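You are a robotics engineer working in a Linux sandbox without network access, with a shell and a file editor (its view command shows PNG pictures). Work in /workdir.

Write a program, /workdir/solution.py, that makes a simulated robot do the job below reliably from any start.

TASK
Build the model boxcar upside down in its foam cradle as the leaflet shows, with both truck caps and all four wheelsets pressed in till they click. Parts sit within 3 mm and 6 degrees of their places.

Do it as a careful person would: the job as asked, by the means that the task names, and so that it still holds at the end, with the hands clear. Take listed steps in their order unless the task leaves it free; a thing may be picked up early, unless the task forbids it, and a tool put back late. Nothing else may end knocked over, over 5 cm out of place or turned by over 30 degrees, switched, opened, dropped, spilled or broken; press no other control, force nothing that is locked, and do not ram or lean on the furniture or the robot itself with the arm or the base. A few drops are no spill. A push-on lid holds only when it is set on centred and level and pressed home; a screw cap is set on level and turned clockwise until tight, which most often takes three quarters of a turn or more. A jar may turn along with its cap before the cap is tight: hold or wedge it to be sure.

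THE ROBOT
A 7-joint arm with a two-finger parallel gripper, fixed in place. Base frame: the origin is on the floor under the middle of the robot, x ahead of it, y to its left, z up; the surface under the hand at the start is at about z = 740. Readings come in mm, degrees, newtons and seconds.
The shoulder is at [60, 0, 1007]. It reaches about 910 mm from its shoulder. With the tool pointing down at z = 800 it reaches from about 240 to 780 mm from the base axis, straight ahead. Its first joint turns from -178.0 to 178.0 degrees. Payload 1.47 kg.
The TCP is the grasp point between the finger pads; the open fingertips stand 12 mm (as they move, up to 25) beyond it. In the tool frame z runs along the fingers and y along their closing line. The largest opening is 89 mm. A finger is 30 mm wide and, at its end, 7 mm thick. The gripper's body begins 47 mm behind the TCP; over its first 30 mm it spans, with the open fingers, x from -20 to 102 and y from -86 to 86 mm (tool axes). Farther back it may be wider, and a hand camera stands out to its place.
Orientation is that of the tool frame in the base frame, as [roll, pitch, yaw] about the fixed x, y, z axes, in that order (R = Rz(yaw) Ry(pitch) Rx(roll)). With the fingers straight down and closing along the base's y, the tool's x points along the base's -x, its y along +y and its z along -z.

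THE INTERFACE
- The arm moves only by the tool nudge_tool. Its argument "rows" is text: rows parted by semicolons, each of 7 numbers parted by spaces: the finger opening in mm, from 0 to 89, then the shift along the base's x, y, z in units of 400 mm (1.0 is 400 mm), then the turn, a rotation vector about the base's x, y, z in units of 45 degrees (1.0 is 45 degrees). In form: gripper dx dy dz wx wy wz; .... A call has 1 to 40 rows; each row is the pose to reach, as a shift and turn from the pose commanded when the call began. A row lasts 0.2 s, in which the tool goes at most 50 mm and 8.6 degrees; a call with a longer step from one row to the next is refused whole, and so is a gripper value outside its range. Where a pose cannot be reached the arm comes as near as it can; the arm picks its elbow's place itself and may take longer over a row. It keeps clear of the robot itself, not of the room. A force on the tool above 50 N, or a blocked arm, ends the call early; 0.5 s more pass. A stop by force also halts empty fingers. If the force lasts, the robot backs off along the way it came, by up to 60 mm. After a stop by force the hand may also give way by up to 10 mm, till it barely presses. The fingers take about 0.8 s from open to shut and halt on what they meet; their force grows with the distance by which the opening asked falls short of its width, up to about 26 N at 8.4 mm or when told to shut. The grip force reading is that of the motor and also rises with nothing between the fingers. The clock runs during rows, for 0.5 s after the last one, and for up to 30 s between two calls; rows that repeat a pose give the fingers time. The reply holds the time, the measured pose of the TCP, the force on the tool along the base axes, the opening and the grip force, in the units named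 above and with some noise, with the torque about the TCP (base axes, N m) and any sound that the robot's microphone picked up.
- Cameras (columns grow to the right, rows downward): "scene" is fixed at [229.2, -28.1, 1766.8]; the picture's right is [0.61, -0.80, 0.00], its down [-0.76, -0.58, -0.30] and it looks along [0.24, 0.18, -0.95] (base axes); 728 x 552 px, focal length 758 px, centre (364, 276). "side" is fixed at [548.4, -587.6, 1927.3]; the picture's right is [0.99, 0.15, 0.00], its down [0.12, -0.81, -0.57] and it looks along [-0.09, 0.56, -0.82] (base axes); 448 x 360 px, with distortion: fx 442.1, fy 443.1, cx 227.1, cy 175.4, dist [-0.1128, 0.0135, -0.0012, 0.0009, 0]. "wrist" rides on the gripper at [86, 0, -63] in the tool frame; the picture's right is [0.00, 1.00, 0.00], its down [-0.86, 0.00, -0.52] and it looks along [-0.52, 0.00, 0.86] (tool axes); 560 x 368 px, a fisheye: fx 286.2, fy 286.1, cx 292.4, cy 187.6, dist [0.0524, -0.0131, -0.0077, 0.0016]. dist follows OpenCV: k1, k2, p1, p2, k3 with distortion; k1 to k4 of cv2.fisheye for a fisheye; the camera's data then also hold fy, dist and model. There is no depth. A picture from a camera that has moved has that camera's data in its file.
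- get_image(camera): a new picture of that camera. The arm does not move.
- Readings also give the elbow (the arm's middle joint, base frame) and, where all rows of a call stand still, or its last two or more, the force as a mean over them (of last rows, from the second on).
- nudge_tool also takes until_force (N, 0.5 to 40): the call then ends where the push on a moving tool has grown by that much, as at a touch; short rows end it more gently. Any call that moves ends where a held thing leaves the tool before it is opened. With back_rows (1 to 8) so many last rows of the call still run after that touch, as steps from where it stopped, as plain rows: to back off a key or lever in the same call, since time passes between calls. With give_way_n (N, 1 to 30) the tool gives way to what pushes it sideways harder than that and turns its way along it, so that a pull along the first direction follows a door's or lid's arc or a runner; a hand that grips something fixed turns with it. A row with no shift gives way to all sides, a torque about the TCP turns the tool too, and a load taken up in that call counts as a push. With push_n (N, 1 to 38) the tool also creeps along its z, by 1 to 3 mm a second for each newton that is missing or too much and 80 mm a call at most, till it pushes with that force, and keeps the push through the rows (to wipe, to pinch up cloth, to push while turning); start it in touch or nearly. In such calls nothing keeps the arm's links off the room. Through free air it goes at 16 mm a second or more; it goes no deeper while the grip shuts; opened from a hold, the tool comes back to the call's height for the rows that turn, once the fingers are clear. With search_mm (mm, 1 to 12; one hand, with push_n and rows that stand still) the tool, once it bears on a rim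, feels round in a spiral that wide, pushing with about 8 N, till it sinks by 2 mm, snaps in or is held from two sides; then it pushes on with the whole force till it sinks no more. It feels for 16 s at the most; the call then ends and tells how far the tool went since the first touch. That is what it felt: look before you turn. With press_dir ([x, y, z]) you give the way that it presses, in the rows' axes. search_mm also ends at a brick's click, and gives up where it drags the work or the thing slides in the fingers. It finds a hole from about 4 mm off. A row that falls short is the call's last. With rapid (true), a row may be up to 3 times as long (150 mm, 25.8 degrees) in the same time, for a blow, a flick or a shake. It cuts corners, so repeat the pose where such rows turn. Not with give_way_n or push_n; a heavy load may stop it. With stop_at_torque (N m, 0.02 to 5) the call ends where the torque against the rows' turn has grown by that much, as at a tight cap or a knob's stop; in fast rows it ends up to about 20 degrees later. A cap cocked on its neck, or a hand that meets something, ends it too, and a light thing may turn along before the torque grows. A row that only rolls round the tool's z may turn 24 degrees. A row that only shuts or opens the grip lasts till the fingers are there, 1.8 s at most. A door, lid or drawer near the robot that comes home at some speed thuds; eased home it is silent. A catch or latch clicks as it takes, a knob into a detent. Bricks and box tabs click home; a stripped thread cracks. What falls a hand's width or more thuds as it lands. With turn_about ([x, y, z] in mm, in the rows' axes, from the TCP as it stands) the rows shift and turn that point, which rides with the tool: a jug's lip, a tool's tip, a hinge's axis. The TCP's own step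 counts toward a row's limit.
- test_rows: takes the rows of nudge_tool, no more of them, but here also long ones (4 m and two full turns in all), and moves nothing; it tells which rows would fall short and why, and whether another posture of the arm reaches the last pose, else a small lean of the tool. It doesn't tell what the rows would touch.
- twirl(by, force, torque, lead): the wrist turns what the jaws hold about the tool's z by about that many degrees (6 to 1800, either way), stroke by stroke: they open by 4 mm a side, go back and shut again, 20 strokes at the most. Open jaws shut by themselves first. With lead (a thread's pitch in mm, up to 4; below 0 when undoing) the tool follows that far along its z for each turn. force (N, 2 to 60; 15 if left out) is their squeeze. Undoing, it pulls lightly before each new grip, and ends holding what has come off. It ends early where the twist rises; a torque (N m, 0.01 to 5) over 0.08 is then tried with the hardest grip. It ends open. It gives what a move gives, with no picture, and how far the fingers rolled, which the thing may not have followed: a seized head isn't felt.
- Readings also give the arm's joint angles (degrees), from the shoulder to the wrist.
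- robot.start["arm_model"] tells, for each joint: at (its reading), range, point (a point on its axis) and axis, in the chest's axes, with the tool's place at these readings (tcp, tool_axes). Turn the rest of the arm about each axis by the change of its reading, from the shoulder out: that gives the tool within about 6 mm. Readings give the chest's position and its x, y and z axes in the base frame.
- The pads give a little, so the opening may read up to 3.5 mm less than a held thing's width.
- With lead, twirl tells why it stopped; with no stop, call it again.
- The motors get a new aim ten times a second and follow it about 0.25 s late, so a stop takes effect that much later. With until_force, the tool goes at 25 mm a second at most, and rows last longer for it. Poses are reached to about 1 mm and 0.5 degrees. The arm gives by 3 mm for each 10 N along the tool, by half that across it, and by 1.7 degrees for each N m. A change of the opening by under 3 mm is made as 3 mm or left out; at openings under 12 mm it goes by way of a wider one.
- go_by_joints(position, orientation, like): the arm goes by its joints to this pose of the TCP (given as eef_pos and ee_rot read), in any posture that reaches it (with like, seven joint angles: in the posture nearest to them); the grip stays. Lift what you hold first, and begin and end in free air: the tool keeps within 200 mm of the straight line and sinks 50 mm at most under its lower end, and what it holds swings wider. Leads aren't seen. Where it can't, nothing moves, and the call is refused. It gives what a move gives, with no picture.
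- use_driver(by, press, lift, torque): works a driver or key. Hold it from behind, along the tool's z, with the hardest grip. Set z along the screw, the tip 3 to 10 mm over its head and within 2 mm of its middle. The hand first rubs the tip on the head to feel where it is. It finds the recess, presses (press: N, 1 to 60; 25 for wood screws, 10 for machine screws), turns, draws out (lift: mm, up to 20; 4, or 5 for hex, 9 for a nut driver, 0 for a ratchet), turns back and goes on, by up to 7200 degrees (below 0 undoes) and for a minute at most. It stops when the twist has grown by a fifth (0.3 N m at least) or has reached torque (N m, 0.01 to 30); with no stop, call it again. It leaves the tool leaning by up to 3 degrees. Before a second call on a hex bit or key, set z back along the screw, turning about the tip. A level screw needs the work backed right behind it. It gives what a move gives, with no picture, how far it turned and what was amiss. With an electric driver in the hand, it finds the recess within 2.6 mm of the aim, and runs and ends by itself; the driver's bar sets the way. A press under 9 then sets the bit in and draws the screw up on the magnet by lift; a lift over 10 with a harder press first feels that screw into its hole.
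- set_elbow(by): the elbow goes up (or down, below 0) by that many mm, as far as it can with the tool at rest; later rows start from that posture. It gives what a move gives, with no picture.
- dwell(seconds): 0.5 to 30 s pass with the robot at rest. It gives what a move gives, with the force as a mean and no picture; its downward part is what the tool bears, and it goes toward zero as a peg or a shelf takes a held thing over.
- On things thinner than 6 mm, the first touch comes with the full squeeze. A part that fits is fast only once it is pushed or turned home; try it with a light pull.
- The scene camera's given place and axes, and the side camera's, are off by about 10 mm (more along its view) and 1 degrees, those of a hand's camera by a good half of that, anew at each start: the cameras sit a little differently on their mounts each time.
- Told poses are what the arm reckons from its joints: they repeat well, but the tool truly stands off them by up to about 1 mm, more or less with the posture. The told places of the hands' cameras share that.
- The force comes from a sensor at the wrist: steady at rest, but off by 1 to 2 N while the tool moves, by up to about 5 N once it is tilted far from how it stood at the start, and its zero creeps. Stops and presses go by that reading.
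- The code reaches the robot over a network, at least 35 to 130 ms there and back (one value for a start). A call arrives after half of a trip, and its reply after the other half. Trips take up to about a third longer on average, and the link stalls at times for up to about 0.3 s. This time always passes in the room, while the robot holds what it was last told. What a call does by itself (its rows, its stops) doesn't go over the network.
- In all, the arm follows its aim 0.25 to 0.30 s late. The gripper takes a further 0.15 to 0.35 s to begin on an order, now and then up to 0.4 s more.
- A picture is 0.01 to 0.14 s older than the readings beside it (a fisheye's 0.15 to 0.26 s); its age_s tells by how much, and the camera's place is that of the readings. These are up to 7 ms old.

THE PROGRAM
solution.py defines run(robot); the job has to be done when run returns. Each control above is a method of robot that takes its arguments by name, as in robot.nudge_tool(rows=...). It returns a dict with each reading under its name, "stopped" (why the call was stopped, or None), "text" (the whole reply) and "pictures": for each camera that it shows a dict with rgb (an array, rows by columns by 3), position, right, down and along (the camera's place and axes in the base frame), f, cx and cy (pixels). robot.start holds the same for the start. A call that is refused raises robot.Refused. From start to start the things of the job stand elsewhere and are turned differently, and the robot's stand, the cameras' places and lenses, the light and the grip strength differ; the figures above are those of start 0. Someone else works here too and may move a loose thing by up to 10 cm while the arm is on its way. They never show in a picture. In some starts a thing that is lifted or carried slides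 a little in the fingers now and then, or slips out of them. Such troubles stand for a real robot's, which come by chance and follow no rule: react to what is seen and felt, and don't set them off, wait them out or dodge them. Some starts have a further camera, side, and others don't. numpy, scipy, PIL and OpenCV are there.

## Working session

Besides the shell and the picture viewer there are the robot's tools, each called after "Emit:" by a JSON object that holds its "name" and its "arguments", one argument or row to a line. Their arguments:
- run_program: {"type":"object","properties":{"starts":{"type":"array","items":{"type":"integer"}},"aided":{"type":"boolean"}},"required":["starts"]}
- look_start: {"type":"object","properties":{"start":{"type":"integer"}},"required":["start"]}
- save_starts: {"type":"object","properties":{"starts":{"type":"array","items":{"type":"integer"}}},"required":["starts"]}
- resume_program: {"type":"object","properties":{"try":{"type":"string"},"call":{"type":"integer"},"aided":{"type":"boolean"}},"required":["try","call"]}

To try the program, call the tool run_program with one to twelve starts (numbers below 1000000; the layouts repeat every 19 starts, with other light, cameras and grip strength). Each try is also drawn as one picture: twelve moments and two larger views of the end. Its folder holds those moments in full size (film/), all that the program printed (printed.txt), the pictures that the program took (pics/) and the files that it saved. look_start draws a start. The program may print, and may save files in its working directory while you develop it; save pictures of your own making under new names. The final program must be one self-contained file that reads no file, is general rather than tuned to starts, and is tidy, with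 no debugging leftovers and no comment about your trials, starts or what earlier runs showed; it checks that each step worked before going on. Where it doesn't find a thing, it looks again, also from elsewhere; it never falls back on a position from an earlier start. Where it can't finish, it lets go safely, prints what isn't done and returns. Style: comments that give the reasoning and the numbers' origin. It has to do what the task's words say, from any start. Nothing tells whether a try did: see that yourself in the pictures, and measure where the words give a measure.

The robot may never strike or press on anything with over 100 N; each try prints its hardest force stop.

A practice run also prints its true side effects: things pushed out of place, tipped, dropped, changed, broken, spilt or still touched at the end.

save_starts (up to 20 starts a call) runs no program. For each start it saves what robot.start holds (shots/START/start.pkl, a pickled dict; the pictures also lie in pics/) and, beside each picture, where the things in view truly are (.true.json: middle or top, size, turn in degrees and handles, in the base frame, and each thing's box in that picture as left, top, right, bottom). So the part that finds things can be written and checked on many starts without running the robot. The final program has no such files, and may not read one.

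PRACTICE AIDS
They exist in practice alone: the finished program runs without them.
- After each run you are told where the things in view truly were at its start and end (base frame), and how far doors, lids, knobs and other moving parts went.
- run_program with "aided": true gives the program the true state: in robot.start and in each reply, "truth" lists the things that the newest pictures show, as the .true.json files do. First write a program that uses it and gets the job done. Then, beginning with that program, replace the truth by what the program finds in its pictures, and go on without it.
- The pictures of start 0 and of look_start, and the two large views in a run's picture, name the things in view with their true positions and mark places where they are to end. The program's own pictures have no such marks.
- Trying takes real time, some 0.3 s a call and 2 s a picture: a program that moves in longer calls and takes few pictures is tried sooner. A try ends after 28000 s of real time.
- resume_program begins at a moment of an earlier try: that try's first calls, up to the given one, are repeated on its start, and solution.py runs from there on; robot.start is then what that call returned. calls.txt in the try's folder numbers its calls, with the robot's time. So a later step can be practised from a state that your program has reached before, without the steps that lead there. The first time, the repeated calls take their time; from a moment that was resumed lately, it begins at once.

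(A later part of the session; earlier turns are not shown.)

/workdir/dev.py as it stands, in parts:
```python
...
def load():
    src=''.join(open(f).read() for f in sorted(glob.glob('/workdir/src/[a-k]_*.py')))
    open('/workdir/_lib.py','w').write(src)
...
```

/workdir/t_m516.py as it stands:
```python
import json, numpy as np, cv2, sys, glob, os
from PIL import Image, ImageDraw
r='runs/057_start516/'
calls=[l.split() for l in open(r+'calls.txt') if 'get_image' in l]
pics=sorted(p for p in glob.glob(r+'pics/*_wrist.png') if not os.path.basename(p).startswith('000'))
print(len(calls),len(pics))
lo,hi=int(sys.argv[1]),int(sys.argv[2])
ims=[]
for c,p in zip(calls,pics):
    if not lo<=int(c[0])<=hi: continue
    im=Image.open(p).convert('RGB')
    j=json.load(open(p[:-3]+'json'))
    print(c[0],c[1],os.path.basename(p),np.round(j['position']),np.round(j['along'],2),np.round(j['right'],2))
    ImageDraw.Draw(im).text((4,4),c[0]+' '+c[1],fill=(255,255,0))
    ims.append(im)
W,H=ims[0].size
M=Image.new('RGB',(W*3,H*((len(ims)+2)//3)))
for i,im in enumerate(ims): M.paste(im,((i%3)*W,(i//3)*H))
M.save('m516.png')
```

Emit:
{"name": "run_program", "arguments": {
  "starts": [524,525,526,527,528,529,530,531,532,533,534,535]
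}}

```text
start 524: the program ran to its end; ended at 1116 s after 647 calls; force stops 0; side effects: none; picture: runs/063_start524/film.png
truly, at the start (base frame, mm): steel weight middle [415.0, 292.0, 744.0], turned 129.0 degrees; underframe middle [529.0, 123.0, 746.0], turned 160.0 degrees; knuckle coupler middle [432.0, 521.0, 745.0], turned -2.0 degrees; truck frame middle [729.0, 89.0, 748.0], turned -3.0 degrees; knuckle coupler middle [416.0, 437.0, 745.0], turned -151.0 degrees; truck frame middle [843.0, 101.0, 748.0], turned 72.0 degrees; truck cap middle [346.0, 443.0, 745.0], turned 143.0 degrees; wheelset middle [684.0, -72.0, 751.0], turned -12.0 degrees; wheelset middle [904.0, -3.0, 750.0], turned -46.0 degrees; truck cap middle [282.0, 316.0, 745.0], turned -163.0 degrees; wheelset middle [598.0, -25.0, 750.0], turned -6.0 degrees; wheelset middle [779.0, -145.0, 750.0], turned -39.0 degrees; coach bolt middle [100.0, 614.0, 1109.0], turned -18.0 degrees; hinge middle [289.0, 693.0, 1101.0], turned -37.0 degrees
truly, at the end (base frame, mm): steel weight middle [603.0, 234.0, 808.0], turned 135.0 degrees; underframe middle [602.0, 234.0, 810.0], turned 135.0 degrees; knuckle coupler middle [532.0, 303.0, 813.0], turned 136.0 degrees; truck frame middle [546.0, 290.0, 819.0], turned 133.0 degrees; knuckle coupler middle [672.0, 164.0, 813.0], turned -45.0 degrees; truck frame middle [658.0, 177.0, 819.0], turned 133.0 degrees; truck cap middle [545.0, 290.0, 823.0], turned 122.0 degrees; wheelset middle [558.0, 277.0, 822.0], turned 133.0 degrees; wheelset middle [671.0, 164.0, 822.0], turned 133.0 degrees; truck cap middle [659.0, 177.0, 822.0], turned 158.0 degrees; wheelset middle [533.0, 303.0, 822.0], turned 133.0 degrees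; wheelset middle [646.0, 190.0, 822.0], turned -47.0 degrees; boxcar leaflet middle [701.0, 334.0, 885.0], turned -45.0 degrees; boxcar body middle [602.0, 234.0, 785.0], turned -45.0 degrees; wheelset holder middle [703.0, -14.0, 743.0], turned -42.0 degrees
The boxcar is built.

start 525: the program ran to its end; ended at 1114 s after 617 calls; force stops 0; side effects: none; picture: runs/063_start525/film.png
truly, at the start (base frame, mm): steel weight middle [417.0, 11.0, 744.0], turned -123.0 degrees; underframe middle [353.0, -168.0, 746.0], turned -92.0 degrees; knuckle coupler middle [312.0, -2.0, 745.0], turned -37.0 degrees; truck frame middle [456.0, -396.0, 748.0], turned 81.0 degrees; knuckle coupler middle [259.0, -61.0, 745.0], turned -90.0 degrees; truck frame middle [438.0, -497.0, 748.0], turned 27.0 degrees; truck cap middle [540.0, 67.0, 745.0], turned -95.0 degrees; wheelset middle [339.0, -340.0, 750.0], turned 91.0 degrees; wheelset middle [560.0, -524.0, 750.0], turned -45.0 degrees; truck cap middle [345.0, 145.0, 745.0], turned 165.0 degrees; wheelset middle [281.0, -212.0, 750.0], turned -74.0 degrees; wheelset middle [286.0, -595.0, 750.0], turned 102.0 degrees; boxcar leaflet middle [581.0, -210.0, 885.0], turned -90.0 degrees; boxcar body middle [440.0, -210.0, 785.0], turned -90.0 degrees; wheelset holder middle [330.0, -460.0, 743.0], turned -90.0 degrees; medium stone pier middle [420.0, -655.0, 782.0], turned -90.0 degrees
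truly, at the end (base frame, mm): steel weight middle [441.0, -211.0, 808.0], turned -90.0 degrees; underframe middle [441.0, -211.0, 810.0], turned -90.0 degrees; knuckle coupler middle [441.0, -113.0, 813.0], turned 89.0 degrees; truck frame middle [441.0, -291.0, 819.0], turned 91.0 degrees; knuckle coupler middle [441.0, -310.0, 813.0], turned -90.0 degrees; truck frame middle [441.0, -131.0, 819.0], turned 89.0 degrees; truck cap middle [441.0, -131.0, 822.0], turned -160.0 degrees; wheelset middle [441.0, -149.0, 822.0], turned 89.0 degrees; wheelset middle [441.0, -309.0, 822.0], turned -89.0 degrees; truck cap middle [441.0, -291.0, 822.0], turned 159.0 degrees; wheelset middle [441.0, -113.0, 822.0], turned -91.0 degrees; wheelset middle [440.0, -273.0, 822.0], turned 91.0 degrees; boxcar leaflet middle [581.0, -210.0, 885.0], turned -90.0 degrees; boxcar body middle [441.0, -211.0, 785.0], turned -90.0 degrees; wheelset holder middle [330.0, -460.0, 743.0], turned -90.0 degrees
The underframe has slipped out of the hand and is looked for.
The coupler has slipped out of the hand and is looked for.
The wheelset has slipped out of the hand and is looked for.
The boxcar is built.

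start 526: the program ran to its end; ended at 999 s after 526 calls; force stops 0; side effects: none; picture: runs/063_start526/film.png
truly, at the start (base frame, mm): steel weight middle [161.0, 480.0, 744.0], turned 58.0 degrees; underframe middle [301.0, 279.0, 746.0], turned -35.0 degrees; knuckle coupler middle [341.0, 345.0, 745.0], turned 122.0 degrees; truck frame middle [745.0, 206.0, 748.0], turned 105.0 degrees; knuckle coupler middle [82.0, 492.0, 745.0], turned -76.0 degrees; truck frame middle [628.0, 233.0, 748.0], turned 134.0 degrees; truck cap middle [191.0, 389.0, 745.0], turned -39.0 degrees; wheelset middle [455.0, 71.0, 750.0], turned 48.0 degrees; wheelset middle [539.0, 211.0, 750.0], turned -19.0 degrees; truck cap middle [208.0, 703.0, 745.0], turned -19.0 degrees; wheelset middle [596.0, 20.0, 750.0], turned -48.0 degrees; wheelset middle [647.0, 64.0, 750.0], turned -61.0 degrees; boxcar body middle [389.0, 375.0, 785.0], turned -45.0 degrees; boxcar leaflet middle [489.0, 475.0, 885.0], turned -45.0 degrees
truly, at the end (base frame, mm): steel weight middle [389.0, 376.0, 808.0], turned 135.0 degrees; underframe middle [389.0, 376.0, 810.0], turned -45.0 degrees; knuckle coupler middle [459.0, 306.0, 813.0], turned -47.0 degrees; truck frame middle [446.0, 319.0, 819.0], turned -45.0 degrees; knuckle coupler middle [319.0, 445.0, 813.0], turned 135.0 degrees; truck frame middle [333.0, 432.0, 819.0], turned -45.0 degrees; truck cap middle [333.0, 432.0, 822.0], turned -48.0 degrees; wheelset middle [345.0, 419.0, 822.0], turned 135.0 degrees; wheelset middle [433.0, 332.0, 822.0], turned -45.0 degrees; truck cap middle [446.0, 319.0, 822.0], turned -109.0 degrees; wheelset middle [320.0, 444.0, 822.0], turned -45.0 degrees; wheelset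 middle [458.0, 306.0, 822.0], turned 135.0 degrees; boxcar leaflet middle [489.0, 475.0, 885.0], turned -45.0 degrees; boxcar body middle [389.0, 376.0, 785.0], turned -45.0 degrees; wheelset holder middle [488.0, 120.0, 743.0], turned -45.0 degrees
The boxcar is built.

start 527: the program ran to its end; ended at 884 s after 474 calls; force stops 0; side effects: none; picture: runs/063_start527/film.png
truly, at the start (base frame, mm): steel weight middle [456.0, 463.0, 744.0], turned 71.0 degrees; underframe middle [459.0, 45.0, 746.0], turned -43.0 degrees; knuckle coupler middle [440.0, 323.0, 745.0], turned 61.0 degrees; truck frame middle [698.0, 67.0, 748.0], turned 100.0 degrees; knuckle coupler middle [256.0, 340.0, 745.0], turned 131.0 degrees; truck frame middle [800.0, 7.0, 748.0], turned -21.0 degrees; truck cap middle [328.0, 302.0, 745.0], turned 56.0 degrees; wheelset middle [541.0, 79.0, 750.0], turned -130.0 degrees; wheelset middle [827.0, -79.0, 750.0], turned -158.0 degrees; truck cap middle [393.0, 475.0, 745.0], turned 121.0 degrees; wheelset middle [419.0, 203.0, 750.0], turned 47.0 degrees; wheelset middle [695.0, -149.0, 750.0], turned 7.0 degrees; coach bolt middle [65.0, 579.0, 1109.0], turned -18.0 degrees; hinge middle [254.0, 658.0, 1101.0], turned -37.0 degrees
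truly, at the end (base frame, mm): steel weight middle [567.0, 198.0, 808.0], turned -45.0 degrees; underframe middle [567.0, 198.0, 810.0], turned -45.0 degrees; knuckle coupler middle [636.0, 129.0, 813.0], turned -45.0 degrees; truck frame middle [510.0, 255.0, 819.0], turned 134.0 degrees; knuckle coupler middle [497.0, 268.0, 813.0], turned 135.0 degrees; truck frame middle [623.0, 142.0, 819.0], turned -44.0 degrees; truck cap middle [510.0, 255.0, 822.0], turned 40.0 degrees; wheelset middle [498.0, 268.0, 822.0], turned -46.0 degrees; wheelset middle [610.0, 155.0, 822.0], turned 136.0 degrees; truck cap middle [623.0, 142.0, 822.0], turned 75.0 degrees; wheelset middle [636.0, 130.0, 822.0], turned 136.0 degrees; wheelset middle [523.0, 242.0, 822.0], turned 134.0 degrees; boxcar leaflet middle [666.0, 298.0, 885.0], turned -45.0 degrees; boxcar body middle [567.0, 198.0, 785.0], turned -45.0 degrees; wheelset holder middle [665.0, -56.0, 743.0], turned -45.0 degrees
The boxcar is built.

start 528: the program ran to its end; ended at 901 s after 513 calls; force stops 0; side effects: none; picture: runs/063_start528/film.png
truly, at the start (base frame, mm): steel weight middle [570.0, 407.0, 744.0], turned 17.0 degrees; underframe middle [425.0, 79.0, 746.0], turned -77.0 degrees; knuckle coupler middle [378.0, 410.0, 745.0], turned -1.0 degrees; truck frame middle [651.0, -243.0, 748.0], turned -1.0 degrees; knuckle coupler middle [385.0, 333.0, 745.0], turned 139.0 degrees; truck frame middle [601.0, -155.0, 748.0], turned 155.0 degrees; truck cap middle [459.0, 444.0, 745.0], turned 33.0 degrees; wheelset middle [506.0, -227.0, 750.0], turned 88.0 degrees; wheelset middle [378.0, -111.0, 750.0], turned -163.0 degrees; truck cap middle [401.0, 267.0,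 745.0], turned 133.0 degrees; wheelset middle [512.0, -137.0, 750.0], turned 66.0 degrees; wheelset middle [392.0, -241.0, 750.0], turned -147.0 degrees; boxcar body middle [540.0, 90.0, 785.0], turned -90.0 degrees; boxcar leaflet middle [668.0, 120.0, 885.0], turned -90.0 degrees
truly, at the end (base frame, mm): steel weight middle [541.0, 91.0, 808.0], turned 90.0 degrees; underframe middle [541.0, 91.0, 810.0], turned -90.0 degrees; knuckle coupler middle [541.0, 189.0, 813.0], turned 90.0 degrees; truck frame middle [541.0, 170.0, 819.0], turned -90.0 degrees; knuckle coupler middle [541.0, -8.0, 813.0], turned -90.0 degrees; truck frame middle [541.0, 11.0, 819.0], turned 88.0 degrees; truck cap middle [541.0, 11.0, 822.0], turned 26.0 degrees; wheelset middle [542.0, 29.0, 822.0], turned -92.0 degrees; wheelset middle [540.0, -7.0, 822.0], turned -92.0 degrees; truck cap middle [541.0, 171.0, 822.0], turned 120.0 degrees; wheelset middle [541.0, 188.0, 822.0], turned 90.0 degrees; wheelset middle [541.0, 152.0, 822.0], turned -90.0 degrees; boxcar leaflet middle [668.0, 120.0, 885.0], turned -90.0 degrees; boxcar body middle [541.0, 91.0, 785.0], turned -90.0 degrees; wheelset holder middle [430.0, -160.0, 743.0], turned -90.0 degrees
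The wheelset has slipped out of the hand and is looked for.
The boxcar is built.

start 529: the program ran to its end; ended at 1140 s after 583 calls; force stops 0; side effects: none; picture: runs/063_start529/film.png
truly, at the start (base frame, mm): steel weight middle [388.0, 266.0, 744.0], turned -167.0 degrees; underframe middle [480.0, 103.0, 746.0], turned -39.0 degrees; knuckle coupler middle [323.0, 402.0, 745.0], turned 80.0 degrees; truck frame middle [728.0, 29.0, 748.0], turned -66.0 degrees; knuckle coupler middle [358.0, 520.0, 745.0], turned 86.0 degrees; truck frame middle [860.0, 71.0, 748.0], turned -90.0 degrees; truck cap middle [217.0, 336.0, 745.0], turned 172.0 degrees; wheelset middle [619.0, -77.0, 750.0], turned -135.0 degrees; wheelset middle [717.0, -200.0, 750.0], turned -20.0 degrees; truck cap middle [449.0, 220.0, 745.0], turned 151.0 degrees; wheelset middle [790.0, -90.0, 750.0], turned 139.0 degrees; wheelset middle [764.0, -156.0, 750.0], turned -97.0 degrees; hinge middle [254.0, 658.0, 1101.0], turned -37.0 degrees
truly, at the end (base frame, mm): steel weight middle [567.0, 198.0, 808.0], turned -45.0 degrees; underframe middle [567.0, 198.0, 810.0], turned -45.0 degrees; knuckle coupler middle [497.0, 268.0, 813.0], turned 134.0 degrees; truck frame middle [510.0, 254.0, 819.0], turned -45.0 degrees; knuckle coupler middle [637.0, 128.0, 813.0], turned -44.0 degrees; truck frame middle [623.0, 141.0, 819.0], turned 135.0 degrees; truck cap middle [510.0, 255.0, 822.0], turned 8.0 degrees; wheelset middle [523.0, 242.0, 822.0], turned -45.0 degrees; wheelset middle [610.0, 154.0, 822.0], turned -45.0 degrees; truck cap middle [623.0, 141.0, 822.0], turned -135.0 degrees; wheelset middle [498.0, 267.0, 822.0], turned 135.0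 degrees; wheelset middle [635.0, 128.0, 822.0], turned -46.0 degrees; boxcar leaflet middle [670.0, 277.0, 885.0], turned -46.0 degrees; boxcar body middle [567.0, 198.0, 785.0], turned -45.0 degrees; wheelset holder middle [665.0, -56.0, 743.0], turned -45.0 degrees
The coupler has slipped out of the hand and is looked for.
The coupler has slipped out of the hand and is looked for.
The arm has met something and backs out.
The boxcar is built.

start 530: the program ran to its end; ended at 878 s after 472 calls; force stops 0; side effects: none; picture: runs/063_start530/film.png
truly, at the start (base frame, mm): steel weight middle [311.0, 474.0, 744.0], turned 59.0 degrees; underframe middle [379.0, 181.0, 746.0], turned 133.0 degrees; knuckle coupler middle [266.0, 293.0, 745.0], turned 86.0 degrees; truck frame middle [739.0, 95.0, 748.0], turned -27.0 degrees; knuckle coupler middle [416.0, 39.0, 745.0], turned 143.0 degrees; truck frame middle [657.0, 39.0, 748.0], turned -43.0 degrees; truck cap middle [179.0, 300.0, 745.0], turned -83.0 degrees; wheelset middle [686.0, -160.0, 750.0], turned -2.0 degrees; wheelset middle [603.0, -148.0, 750.0], turned -87.0 degrees; truck cap middle [331.0, 138.0, 745.0], turned 15.0 degrees; wheelset middle [831.0, 43.0, 750.0], turned -100.0 degrees; wheelset middle [799.0, -42.0, 750.0], turned -165.0 degrees; boxcar leaflet middle [578.0, 306.0, 885.0], turned -45.0 degrees; boxcar body middle [495.0, 198.0, 785.0], turned -45.0 degrees; wheelset holder middle [594.0, -56.0, 743.0], turned -45.0 degrees
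truly, at the end (base frame, mm): steel weight middle [496.0, 198.0, 808.0], turned 135.0 degrees; underframe middle [495.0, 198.0, 810.0], turned 135.0 degrees; knuckle coupler middle [565.0, 128.0, 813.0], turned -45.0 degrees; truck frame middle [551.0, 141.0, 819.0], turned -45.0 degrees; knuckle coupler middle [426.0, 268.0, 813.0], turned 135.0 degrees; truck frame middle [439.0, 255.0, 819.0], turned 135.0 degrees; truck cap middle [439.0, 255.0, 822.0], turned -118.0 degrees; wheelset middle [427.0, 267.0, 822.0], turned 135.0 degrees; wheelset middle [452.0, 242.0, 822.0], turned -45.0 degrees; truck cap middle [552.0, 141.0, 822.0], turned 0.0 degrees; wheelset middle [564.0, 129.0, 822.0], turned 135.0 degrees; wheelset middle [539.0, 154.0, 822.0], turned 135.0 degrees; boxcar leaflet middle [578.0, 306.0, 885.0], turned -45.0 degrees; boxcar body middle [496.0, 198.0, 785.0], turned -45.0 degrees; wheelset holder middle [594.0, -56.0, 743.0], turned -45.0 degrees
The wheelset has slipped out of the hand and is looked for.
The boxcar is built.

start 531: the program ran to its end; ended at 951 s after 510 calls; force stops 0; side effects: none; picture: runs/063_start531/film.png
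truly, at the start (base frame, mm): steel weight middle [271.0, 543.0, 744.0], turned 51.0 degrees; underframe middle [353.0, 301.0, 746.0], turned 129.0 degrees; knuckle coupler middle [346.0, 461.0, 745.0], turned -19.0 degrees; truck frame middle [652.0, 144.0, 748.0], turned 113.0 degrees; knuckle coupler middle [330.0, 412.0, 745.0], turned -51.0 degrees; truck frame middle [806.0, 112.0, 748.0], turned 177.0 degrees; truck cap middle [269.0, 421.0, 745.0], turned 79.0 degrees; wheelset middle [719.0, 188.0, 750.0], turned -8.0 degrees; wheelset middle [540.0, 181.0, 751.0], turned 103.0 degrees; truck cap middle [395.0, 499.0, 745.0], turned 63.0 degrees; wheelset middle [596.0, 217.0, 750.0], turned 176.0 degrees; wheelset middle [473.0, 169.0, 750.0], turned -151.0 degrees; boxcar body middle [495.0, 340.0, 785.0], turned -45.0 degrees; hinge middle [183.0, 799.0, 1101.0], turned -37.0 degrees; boxcar leaflet middle [589.0, 438.0, 885.0], turned -45.0 degrees
truly, at the end (base frame, mm): steel weight middle [496.0, 341.0, 808.0], turned 135.0 degrees; underframe middle [495.0, 340.0, 810.0], turned 135.0 degrees; knuckle coupler middle [426.0, 410.0, 813.0], turned 135.0 degrees; truck frame middle [439.0, 396.0, 819.0], turned 135.0 degrees; knuckle coupler middle [565.0, 271.0, 813.0], turned -45.0 degrees; truck frame middle [552.0, 284.0, 819.0], turned 136.0 degrees; truck cap middle [439.0, 397.0, 822.0], turned 64.0 degrees; wheelset middle [539.0, 296.0, 822.0], turned -44.0 degrees; wheelset middle [426.0, 409.0, 822.0], turned -45.0 degrees; truck cap middle [552.0, 284.0, 822.0], turned -73.0 degrees; wheelset middle [565.0, 271.0, 822.0], turned 136.0 degrees; wheelset middle [451.0, 384.0, 822.0], turned -45.0 degrees; boxcar leaflet middle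 [589.0, 438.0, 885.0], turned -45.0 degrees; boxcar body middle [495.0, 340.0, 785.0], turned -45.0 degrees; wheelset holder middle [594.0, 85.0, 743.0], turned -45.0 degrees
The boxcar is built.

start 532: the program ran to its end; ended at 916 s after 496 calls; force stops 0; side effects: none; picture: runs/063_start532/film.png
truly, at the start (base frame, mm): steel weight middle [290.0, 265.0, 744.0], turned 55.0 degrees; underframe middle [389.0, 155.0, 746.0], turned -44.0 degrees; knuckle coupler middle [296.0, 353.0, 745.0], turned 63.0 degrees; truck frame middle [711.0, 74.0, 748.0], turned -12.0 degrees; knuckle coupler middle [243.0, 385.0, 745.0], turned 44.0 degrees; truck frame middle [472.0, -42.0, 748.0], turned -61.0 degrees; truck cap middle [416.0, 206.0, 745.0], turned 50.0 degrees; wheelset middle [803.0, 37.0, 750.0], turned 28.0 degrees; wheelset middle [610.0, 55.0, 750.0], turned -15.0 degrees; truck cap middle [347.0, 441.0, 745.0], turned -160.0 degrees; wheelset middle [677.0, -58.0, 750.0], turned 41.0 degrees; wheelset middle [566.0, -132.0, 750.0], turned -158.0 degrees; wheelset holder middle [594.0, -56.0, 743.0], turned -45.0 degrees; boxcar body middle [495.0, 198.0, 785.0], turned -45.0 degrees; stone abutment middle [753.0, -187.0, 770.0], turned -45.0 degrees; track signal middle [732.0, -258.0, 781.0], turned -135.0 degrees
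truly, at the end (base frame, mm): steel weight middle [496.0, 199.0, 808.0], turned 135.0 degrees; underframe middle [496.0, 199.0, 810.0], turned -45.0 degrees; knuckle coupler middle [565.0, 129.0, 813.0], turned -45.0 degrees; truck frame middle [552.0, 142.0, 819.0], turned -45.0 degrees; knuckle coupler middle [426.0, 268.0, 813.0], turned 135.0 degrees; truck frame middle [439.0, 255.0, 819.0], turned -44.0 degrees; truck cap middle [439.0, 255.0, 822.0], turned -38.0 degrees; wheelset middle [565.0, 130.0, 822.0], turned -45.0 degrees; wheelset middle [539.0, 155.0, 822.0], turned -45.0 degrees; truck cap middle [552.0, 142.0, 822.0], turned 107.0 degrees; wheelset middle [452.0, 243.0, 822.0], turned 136.0 degrees; wheelset middle [426.0, 268.0, 822.0], turned -44.0 degrees; boxcar leaflet middle [569.0, 304.0, 885.0], turned -44.0 degrees; boxcar body middle [496.0, 199.0, 785.0], turned -45.0 degrees; wheelset holder middle [594.0, -56.0, 743.0], turned -45.0 degrees
The wheelset has slipped out of the hand and is looked for.
The boxcar is built.

start 533: the program ran to its end; ended at 829 s after 455 calls; force stops 0; side effects: none; picture: runs/063_start533/film.png
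truly, at the start (base frame, mm): steel weight middle [318.0, 576.0, 744.0], turned -127.0 degrees; underframe middle [291.0, 287.0, 746.0], turned 162.0 degrees; knuckle coupler middle [69.0, 479.0, 745.0], turned 9.0 degrees; truck frame middle [567.0, 172.0, 748.0], turned 101.0 degrees; knuckle coupler middle [193.0, 568.0, 745.0], turned 155.0 degrees; truck frame middle [431.0, 74.0, 748.0], turned 124.0 degrees; truck cap middle [84.0, 424.0, 745.0], turned -176.0 degrees; wheelset middle [380.0, 136.0, 750.0], turned 16.0 degrees; wheelset middle [543.0, -9.0, 750.0], turned 58.0 degrees; truck cap middle [116.0, 626.0, 745.0], turned -66.0 degrees; wheelset middle [620.0, 54.0, 750.0], turned -150.0 degrees; wheelset middle [517.0, 222.0, 750.0], turned 131.0 degrees; boxcar body middle [389.0, 375.0, 785.0], turned -45.0 degrees; boxcar leaflet middle [542.0, 414.0, 885.0], turned -45.0 degrees
truly, at the end (base frame, mm): steel weight middle [389.0, 375.0, 808.0], turned -45.0 degrees; underframe middle [390.0, 375.0, 810.0], turned 135.0 degrees; knuckle coupler middle [320.0, 445.0, 813.0], turned 135.0 degrees; truck frame middle [333.0, 432.0, 819.0], turned 134.0 degrees; knuckle coupler middle [459.0, 306.0, 813.0], turned -46.0 degrees; truck frame middle [446.0, 319.0, 819.0], turned 135.0 degrees; truck cap middle [333.0, 432.0, 822.0], turned 156.0 degrees; wheelset middle [320.0, 445.0, 822.0], turned 134.0 degrees; wheelset middle [345.0, 419.0, 822.0], turned 133.0 degrees; truck cap middle [446.0, 319.0, 822.0], turned -115.0 degrees; wheelset middle [459.0, 306.0, 822.0], turned -45.0 degrees; wheelset middle [433.0, 332.0, 822.0], turned 135.0 degrees; boxcar body middle [389.0, 376.0, 785.0], turned -45.0 degrees; boxcar leaflet middle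 [542.0, 414.0, 885.0], turned -45.0 degrees; wheelset holder middle [488.0, 120.0, 743.0], turned -45.0 degrees
The boxcar is built.

start 534: the program ran to its end; ended at 958 s after 520 calls; force stops 0; side effects: none; picture: runs/063_start534/film.png
truly, at the start (base frame, mm): steel weight middle [343.0, 503.0, 744.0], turned 165.0 degrees; underframe middle [276.0, 288.0, 746.0], turned -50.0 degrees; knuckle coupler middle [270.0, 466.0, 745.0], turned -154.0 degrees; truck frame middle [762.0, 106.0, 748.0], turned 103.0 degrees; knuckle coupler middle [171.0, 419.0, 745.0], turned -136.0 degrees; truck frame middle [748.0, -17.0, 748.0], turned 86.0 degrees; truck cap middle [183.0, 284.0, 745.0], turned 168.0 degrees; wheelset middle [508.0, 19.0, 752.0], turned 90.0 degrees; wheelset middle [454.0, 60.0, 750.0], turned -149.0 degrees; truck cap middle [128.0, 358.0, 745.0], turned -30.0 degrees; wheelset middle [514.0, -56.0, 752.0], turned -31.0 degrees; wheelset middle [601.0, 17.0, 750.0], turned -169.0 degrees; boxcar leaflet middle [574.0, 306.0, 885.0], turned -47.0 degrees; boxcar body middle [460.0, 233.0, 785.0], turned -45.0 degrees; hinge middle [148.0, 693.0, 1101.0], turned -37.0 degrees; coach bolt middle [-41.0, 614.0, 1109.0], turned -18.0 degrees
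truly, at the end (base frame, mm): steel weight middle [461.0, 234.0, 808.0], turned 135.0 degrees; underframe middle [461.0, 233.0, 810.0], turned -45.0 degrees; knuckle coupler middle [391.0, 303.0, 813.0], turned 136.0 degrees; truck frame middle [517.0, 177.0, 819.0], turned 135.0 degrees; knuckle coupler middle [531.0, 164.0, 813.0], turned -45.0 degrees; truck frame middle [404.0, 290.0, 819.0], turned 137.0 degrees; truck cap middle [404.0, 290.0, 823.0], turned 148.0 degrees; wheelset middle [530.0, 165.0, 822.0], turned -45.0 degrees; wheelset middle [417.0, 278.0, 822.0], turned -43.0 degrees; truck cap middle [517.0, 177.0, 822.0], turned -92.0 degrees; wheelset middle [504.0, 190.0, 822.0], turned -45.0 degrees; wheelset middle [391.0, 302.0, 822.0], turned -43.0 degrees; boxcar leaflet middle [574.0, 306.0, 885.0], turned -47.0 degrees; boxcar body middle [461.0, 234.0, 785.0], turned -45.0 degrees; wheelset holder middle [570.0, -51.0, 743.0], turned -47.0 degrees
The boxcar is built.

start 535: the program ran to its end; ended at 1054 s after 549 calls; force stops 0; side effects: none; picture: runs/063_start535/film.png
truly, at the start (base frame, mm): steel weight middle [416.0, 544.0, 744.0], turned -109.0 degrees; underframe middle [422.0, 193.0, 746.0], turned 138.0 degrees; knuckle coupler middle [317.0, 438.0, 745.0], turned 170.0 degrees; truck frame middle [557.0, 177.0, 748.0], turned 132.0 degrees; knuckle coupler middle [434.0, 295.0, 745.0], turned 97.0 degrees; truck frame middle [739.0, 75.0, 748.0], turned -105.0 degrees; truck cap middle [194.0, 471.0, 745.0], turned 114.0 degrees; wheelset middle [655.0, -80.0, 750.0], turned 140.0 degrees; wheelset middle [787.0, 197.0, 750.0], turned -39.0 degrees; truck cap middle [392.0, 455.0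, 745.0], turned -31.0 degrees; wheelset middle [745.0, -36.0, 750.0], turned 68.0 degrees; wheelset middle [880.0, 111.0, 750.0], turned 32.0 degrees; boxcar leaflet middle [627.0, 396.0, 885.0], turned -45.0 degrees; boxcar body middle [530.0, 304.0, 785.0], turned -45.0 degrees; hinge middle [219.0, 764.0, 1101.0], turned -37.0 degrees
truly, at the end (base frame, mm): steel weight middle [531.0, 305.0, 808.0], turned -45.0 degrees; underframe middle [531.0, 305.0, 810.0], turned 135.0 degrees; knuckle coupler middle [462.0, 375.0, 813.0], turned 134.0 degrees; truck frame middle [587.0, 248.0, 819.0], turned 133.0 degrees; knuckle coupler middle [601.0, 235.0, 813.0], turned -46.0 degrees; truck frame middle [475.0, 361.0, 819.0], turned -46.0 degrees; truck cap middle [588.0, 248.0, 822.0], turned 115.0 degrees; wheelset middle [487.0, 348.0, 822.0], turned -46.0 degrees; wheelset middle [575.0, 261.0, 822.0], turned -47.0 degrees; truck cap middle [475.0, 361.0, 822.0], turned -39.0 degrees; wheelset middle [462.0, 374.0, 822.0], turned 134.0 degrees; wheelset middle [600.0, 235.0, 822.0], turned 133.0 degrees; boxcar leaflet middle [627.0, 396.0, 885.0], turned -45.0 degrees; boxcar body middle [531.0, 305.0, 785.0], turned -45.0 degrees; wheelset holder middle [629.0, 49.0, 743.0], turned -45.0 degrees
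The boxcar is built.
```

```bash
cd /workdir; cat runs/063_start529/printed.txt; python - <<'E'
import json,glob
for f in glob.glob('shots/16/pics/*.true.json'):
    j=json.load(open(f))
    for t in (j['things'] if isinstance(j,dict) else j):
        if 'leaflet' in t['name'] or 'body' in t['name']: print(t['name'],t['centre'],t['yaw'])
E
ls runs/063_start529/film; python t_m516.py 0 0 2>/dev/null | head -1; awk '{d=$2-p; p=$2; printf "%s:%s:%s ", $1, substr($4,1,3), d}' runs/063_start529/calls.txt | cut -c1-5200
```

```text
The coupler has slipped out of the hand and is looked for.
The coupler has slipped out of the hand and is looked for.
The arm has met something and backs out.
The boxcar is built.
boxcar leaflet [670.0, 277.0, 885.0] -46.0
boxcar body [566.0, 198.0, 785.0] -45.0
boxcar leaflet [670.0, 277.0, 885.0] -46.0
boxcar body [566.0, 198.0, 785.0] -45.0
boxcar leaflet [670.0, 277.0, 885.0] -46.0
boxcar body [566.0, 198.0, 785.0] -45.0
00_0s.png
01_41s.png
02_65s.png
03_140s.png
04_201s.png
05_280s.png
06_355s.png
07_495s.png
08_689s.png
09_895s.png
10_995s.png
11_1140s.png
95 95
1:nud:4.5 2:nud:3.9 3:nud:3.7 4:nud:3.7 5:nud:3.7 6:tes:0.1 7:nud:5.1 8:nud:1.3 9:get:0.2 10:tes:0.4 11:nud:3.1 12:get:0.2 13:tes:0.4 14:nud:5.1 15:get:0.2 16:tes:0.6 17:nud:2.3 18:nud:2.8 19:nud:3.6 20:nud:1.3 21:nud:2.3 22:tes:0.3 23:nud:3.2 24:get:0.2 25:tes:0.3 26:nud:2.1 27:get:0.2 28:tes:0.1 29:nud:2.4 30:get:0.1 31:tes:0.2 32:nud:2.5 33:get:0.1 34:tes:0.2 35:nud:2.3 36:get:0.1 37:tes:0.2 38:nud:2.1 39:get:0.1 40:tes:30.2 41:nud:4.3 42:get:0.1 43:nud:8.8 44:nud:1.3 45:nud:4.3 46:nud:1.6 47:nud:1.7 48:tes:0.5 49:nud:6.5 50:nud:1.1 51:get:0.2 52:nud:1.8 53:nud:1.1 54:get:0.1 55:nud:3.8 56:nud:1.7 57:nud:1.9 58:tes:0.2 59:nud:1.2 60:nud:2.1 61:get:0.2 62:tes:0.6 63:nud:2.5 64:nud:1.9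 65:get:0.1 66:nud:4.5 67:nud:1.2 68:nud:4.3 69:nud:1.7 70:nud:1.7 71:tes:0.4 72:nud:3.3 73:nud:1.1 74:get:0.1 75:nud:1.9 76:nud:1.1 77:get:0.1 78:nud:1.9 79:nud:1.1 80:get:0.1 81:nud:1.9 82:nud:1.1 83:get:0.1 84:nud:2 85:nud:5.8 86:nud:1.7 87:nud:1.9 88:tes:0.1 89:nud:1.3 90:nud:1.9 91:get:0.1 92:tes:1.4 93:nud:2.1 94:nud:7.9 95:nud:2.7 96:get:0.1 97:nud:4 98:nud:1.3 99:nud:4.3 100:nud:1.8 101:nud:1.8 102:tes:0.2 103:nud:4 104:tes:0.2 105:nud:3.2 106:nud:2.4 107:get:0.1 108:tes:6.6 109:nud:3.3 110:get:0.1 111:tes:0.3 112:nud:1.9 113:get:0.1 114:tes:0.2 115:nud:7.5 116:get:0.1 117:tes:6.2 118:nud:7.9 119:get:0.1 120:nud:5.7 121:nud:1.3 122:nud:4.3 123:nud:1.7 124:nud:1.7 125:tes:0.1 126:nud:2.6 127:nud:1.1 128:get:0.1 129:nud:2.3 130:nud:1 131:get:0.2 132:nud:2 133:nud:1.1 134:get:0.1 135:nud:5.2 136:nud:1.7 137:nud:1.9 138:tes:0.2 139:nud:1.2 140:nud:2.1 141:get:0.2 142:tes:1 143:nud:7.1 144:nud:1.9 145:get:0.1 146:tes:0.2 147:nud:3.9 148:get:0.1 149:tes:0.3 150:nud:3.5 151:get:0.1 152:tes:5.8 153:nud:8.1 154:nud:2 155:get:0.2 156:nud:6.1 157:nud:1.2 158:nud:4.9 159:nud:1.1 160:nud:1.7 161:nud:1.7 162:set:1.3 163:tes:0.2 164:nud:2.7 165:nud:3 166:nud:1.9 167:nud:1.8 168:tes:0.2 169:nud:2.5 170:nud:2.3 171:get:0.2 172:nud:8.5 173:nud:1.3 174:nud:4.3 175:nud:1.9 176:nud:1.7 177:tes:0.6 178:nud:3.8 179:tes:0.1 180:nud:3.7 181:nud:2.3 182:get:0.2 183:tes:3.7 184:nud:2.3 185:get:0.1 186:tes:0.2 187:nud:3.1 188:get:0.1 189:tes:0.3 190:nud:7.9 191:get:0.2 192:tes:4.5 193:nud:7.3 194:get:0.2 195:nud:5.4 196:nud:1.3 197:nud:4.3 198:nud:1.7 199:nud:1.7 200:tes:0.2 201:nud:7.9 202:nud:1 203:get:0.2 204:nud:2.3 205:nud:1.1 206:get:0.1 207:nud:2.1 208:nud:1 209:get:0.2 210:nud:2 211:nud:1 212:get:0.2 213:nud:2 214:nud:3.9 215:nud:1.9 216:nud:2.3 217:nud:1.7 218:nud:1.9 219:tes:0.2 220:nud:1.4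 221:nud:1.9 222:get:0.2 223:tes:1 224:nud:2.1 225:nud:1.7 226:get:0.1 227:nud:7 228:nud:1.3 229:nud:4.3 230:nud:1.7 231:nud:1.7 232:tes:0.3 233:nud:5.7 234:nud:1.1 235:get:0.1 236:nud:2.4 237:nud:1.1 238:get:0.2 239:nud:5 240:nud:1.7 241:nud:1.9 242:tes:0.1 243:nud:1.3 244:nud:1.7 245:get:0.1 246:tes:1.5 247:nud:5.7 248:nud:1.7 249:get:0.1 250:nud:5.4 251:nud:1.3 252:nud:4.3 253:nud:1.9 254:nud:1.7 255:tes:0.7 256:nud:7.8 257:nud:1.9 258:nud:2.7 259:nud:1.7 260:nud:1.8 261:nud:1.2 262:set:1.9 263:tes:0.1 264:nud:3.9 265:nud:1.9 266:get:0.1 267:tes:3.1 268:nud:1.9 269:get:0.1 270:nud:3.9 271:nud:1.3 272:nud:4.3 273:nud:1.8 274:nud:1.7 275:set:1 276:tes:0.3 277:nud:3.5 278:nud:1.1 279:get:0.1 280:nud:2.4 281:nud:1 282:get:0.2 283:nud:5.2 284:nud:1.7 285:nud:1.9 286:set:1.2 287:tes:0.1 288:nud:1.3 289:nud:1.9 290:get:0.1 291:tes:1.6 292:nud:1.9 293:nud:5.9 294:get:0.2 295:nud:2.5 296:nud:1.4 297:nud:4.4 298:nud:1.7 299:nud:1.7 300:tes:0.3 301:nud:7.9 302:nud:3.9 303:nud:1.1 304:get:0.1 305:nud:2 306:nud:1.1 307:get:0.3 308:nud:2 309:nud:1.1 310:get:0.2 311:nud:3.6 312:nud:1.7 313:nud:1.9 314:tes:0.1 315:nud:1.3 316:nud:2.1 317:get:0.1 318:tes:0.8 319:nud:2.3 320:nud:1.3 321:nud:6.2 322:nud:1.5 323:nud:1.5 324:nud:1.5 325:nud:1.4 326:nud:1.5 327:nud:2.7 328:tes:0.5 329:nud:7.9 330:nud:0.9 331:nud:1.8 332:get:0.2 333:nud:1.9 334:nud:1.3 335:nud:4.2 336:nud:1.7 337:nud:1.7 338:tes:0.4 339:nud:6.1 340:nud:1.1 341:get:0.2 342:nud:2.1 343:nud:1.1 344:get:0.1 345:nud:2.1 346:nud:1.1 347:get:0.1 348:nud:3.8 349:nud:1.7 350:nud:1.9 351:tes:0.2 352:nud:1.3 353:nud:2.3 354:get:0.1 355:tes:0.8 356:nud:2.3 357:nud:1.3 358:nud:6.3 359:nud:1.5 360:nud:1.5 361:nud:1.4 362:nud:1.6 363:nud:1.4 364:nud:2.7 365:tes:0.6 366:nud:6.9 367:nud:2.3 368:get:0.1 369:tes:0.9 370:nud:3.9 371:nud:1.7 372:get:0.2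 373:nud:5.6 374:nud:1.3 375:nud:4.3 376:nud:1.7 377:nud:1.7 378:tes:0.2 379:nud:6.1 380:nud:1 381:get:0.2 382:nud:2.4 383:nud:1.1 384:get:0.1 385:nud:2.4 386:nud:1.1 387:get:0.1 388:nud:4 389:nud:1.7 390:nud:1.9 391:tes:0.1 392:nud:1.3 393:nud:1.9 394:get:0.1 395:tes:0.9 396:nud:2.5 397:nud:1.5 398:nud:3.9 399:nud:1.5 400:nud:1.5 401:nud:1.5 402:nud:1.5 403:nud:1.5 404:nud:1.5 405:nud:2.7 406:tes:0.3 407:nud:1.2 408:nud:2.2 409:get:0.1 410:tes:0.9 411:nud:4.3 412:nud:1.9 413:get:0.2 414:nud:4.3 415:nud:1.5 416:nud:4.3 417:nud:1.9 418:nud:1.7 419:tes:0.2 420:nud:7.9 421:nud:2.5 422:nud:1.1 423:get:0.1 424:nud:2.4 425:nud:1.1 426:get:0.1 427:nud:2.3 428:nud:1.1 429:get:0.1 430:nud:2.4 431:nud:1.1 432:get:0.1 433:nud:4.3 434:nud:1.7 435:nud:1.9 436:tes:0.1 437:nud:1.3 438:nud:1.9 439:get:0.2 440:tes:1 441:nud:2.5 442:nud:1.4 443:nud:3.9 444:nud:1.5 445:nud:1.5 446:nud:1.5 4
```

View /workdir/runs/063_start529/film.png

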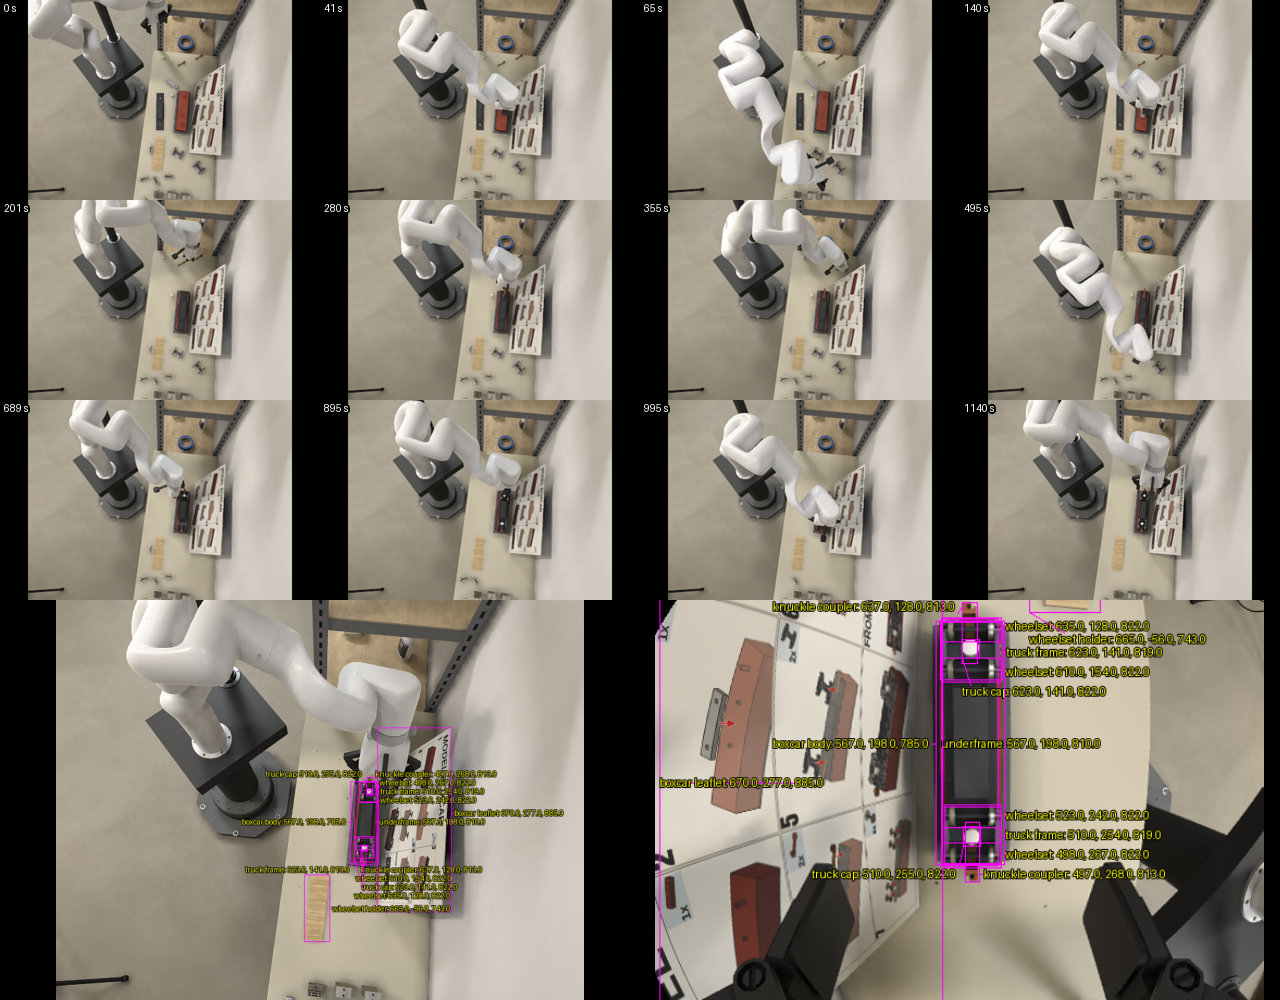

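```bash
cd /workdir; cmp solution.py v/final_063.py && cmp solution.py runs/063_start529/solution.py && echo "solution.py is the tested file"; grep -h "" runs/063_*/printed.txt | sort | uniq -c; grep -l slipped runs/063_*/printed.txt; sed -n 253,266p runs/063_start529/calls.txt; grep -n -i "trial\|start [0-9]\|earlier run\|debug\|open(" solution.py
```

```text
solution.py is the tested file
      1 The arm has met something and backs out.
     12 The boxcar is built.
      3 The coupler has slipped out of the hand and is looked for.
      1 The underframe has slipped out of the hand and is looked for.
      4 The wheelset has slipped out of the hand and is looked for.
runs/063_start525/printed.txt
runs/063_start528/printed.txt
runs/063_start529/printed.txt
runs/063_start530/printed.txt
runs/063_start532/printed.txt
253 539.0 s nudge_tool
254 540.7 s nudge_tool
255 541.4 s test_rows
256 549.2 s nudge_tool
257 551.1 s nudge_tool
258 553.8 s nudge_tool
259 555.5 s nudge_tool
260 557.3 s nudge_tool
261 558.5 s nudge_tool
262 560.4 s set_elbow
263 560.5 s test_rows
264 564.4 s nudge_tool
265 566.3 s nudge_tool
266 566.4 s get_image
```

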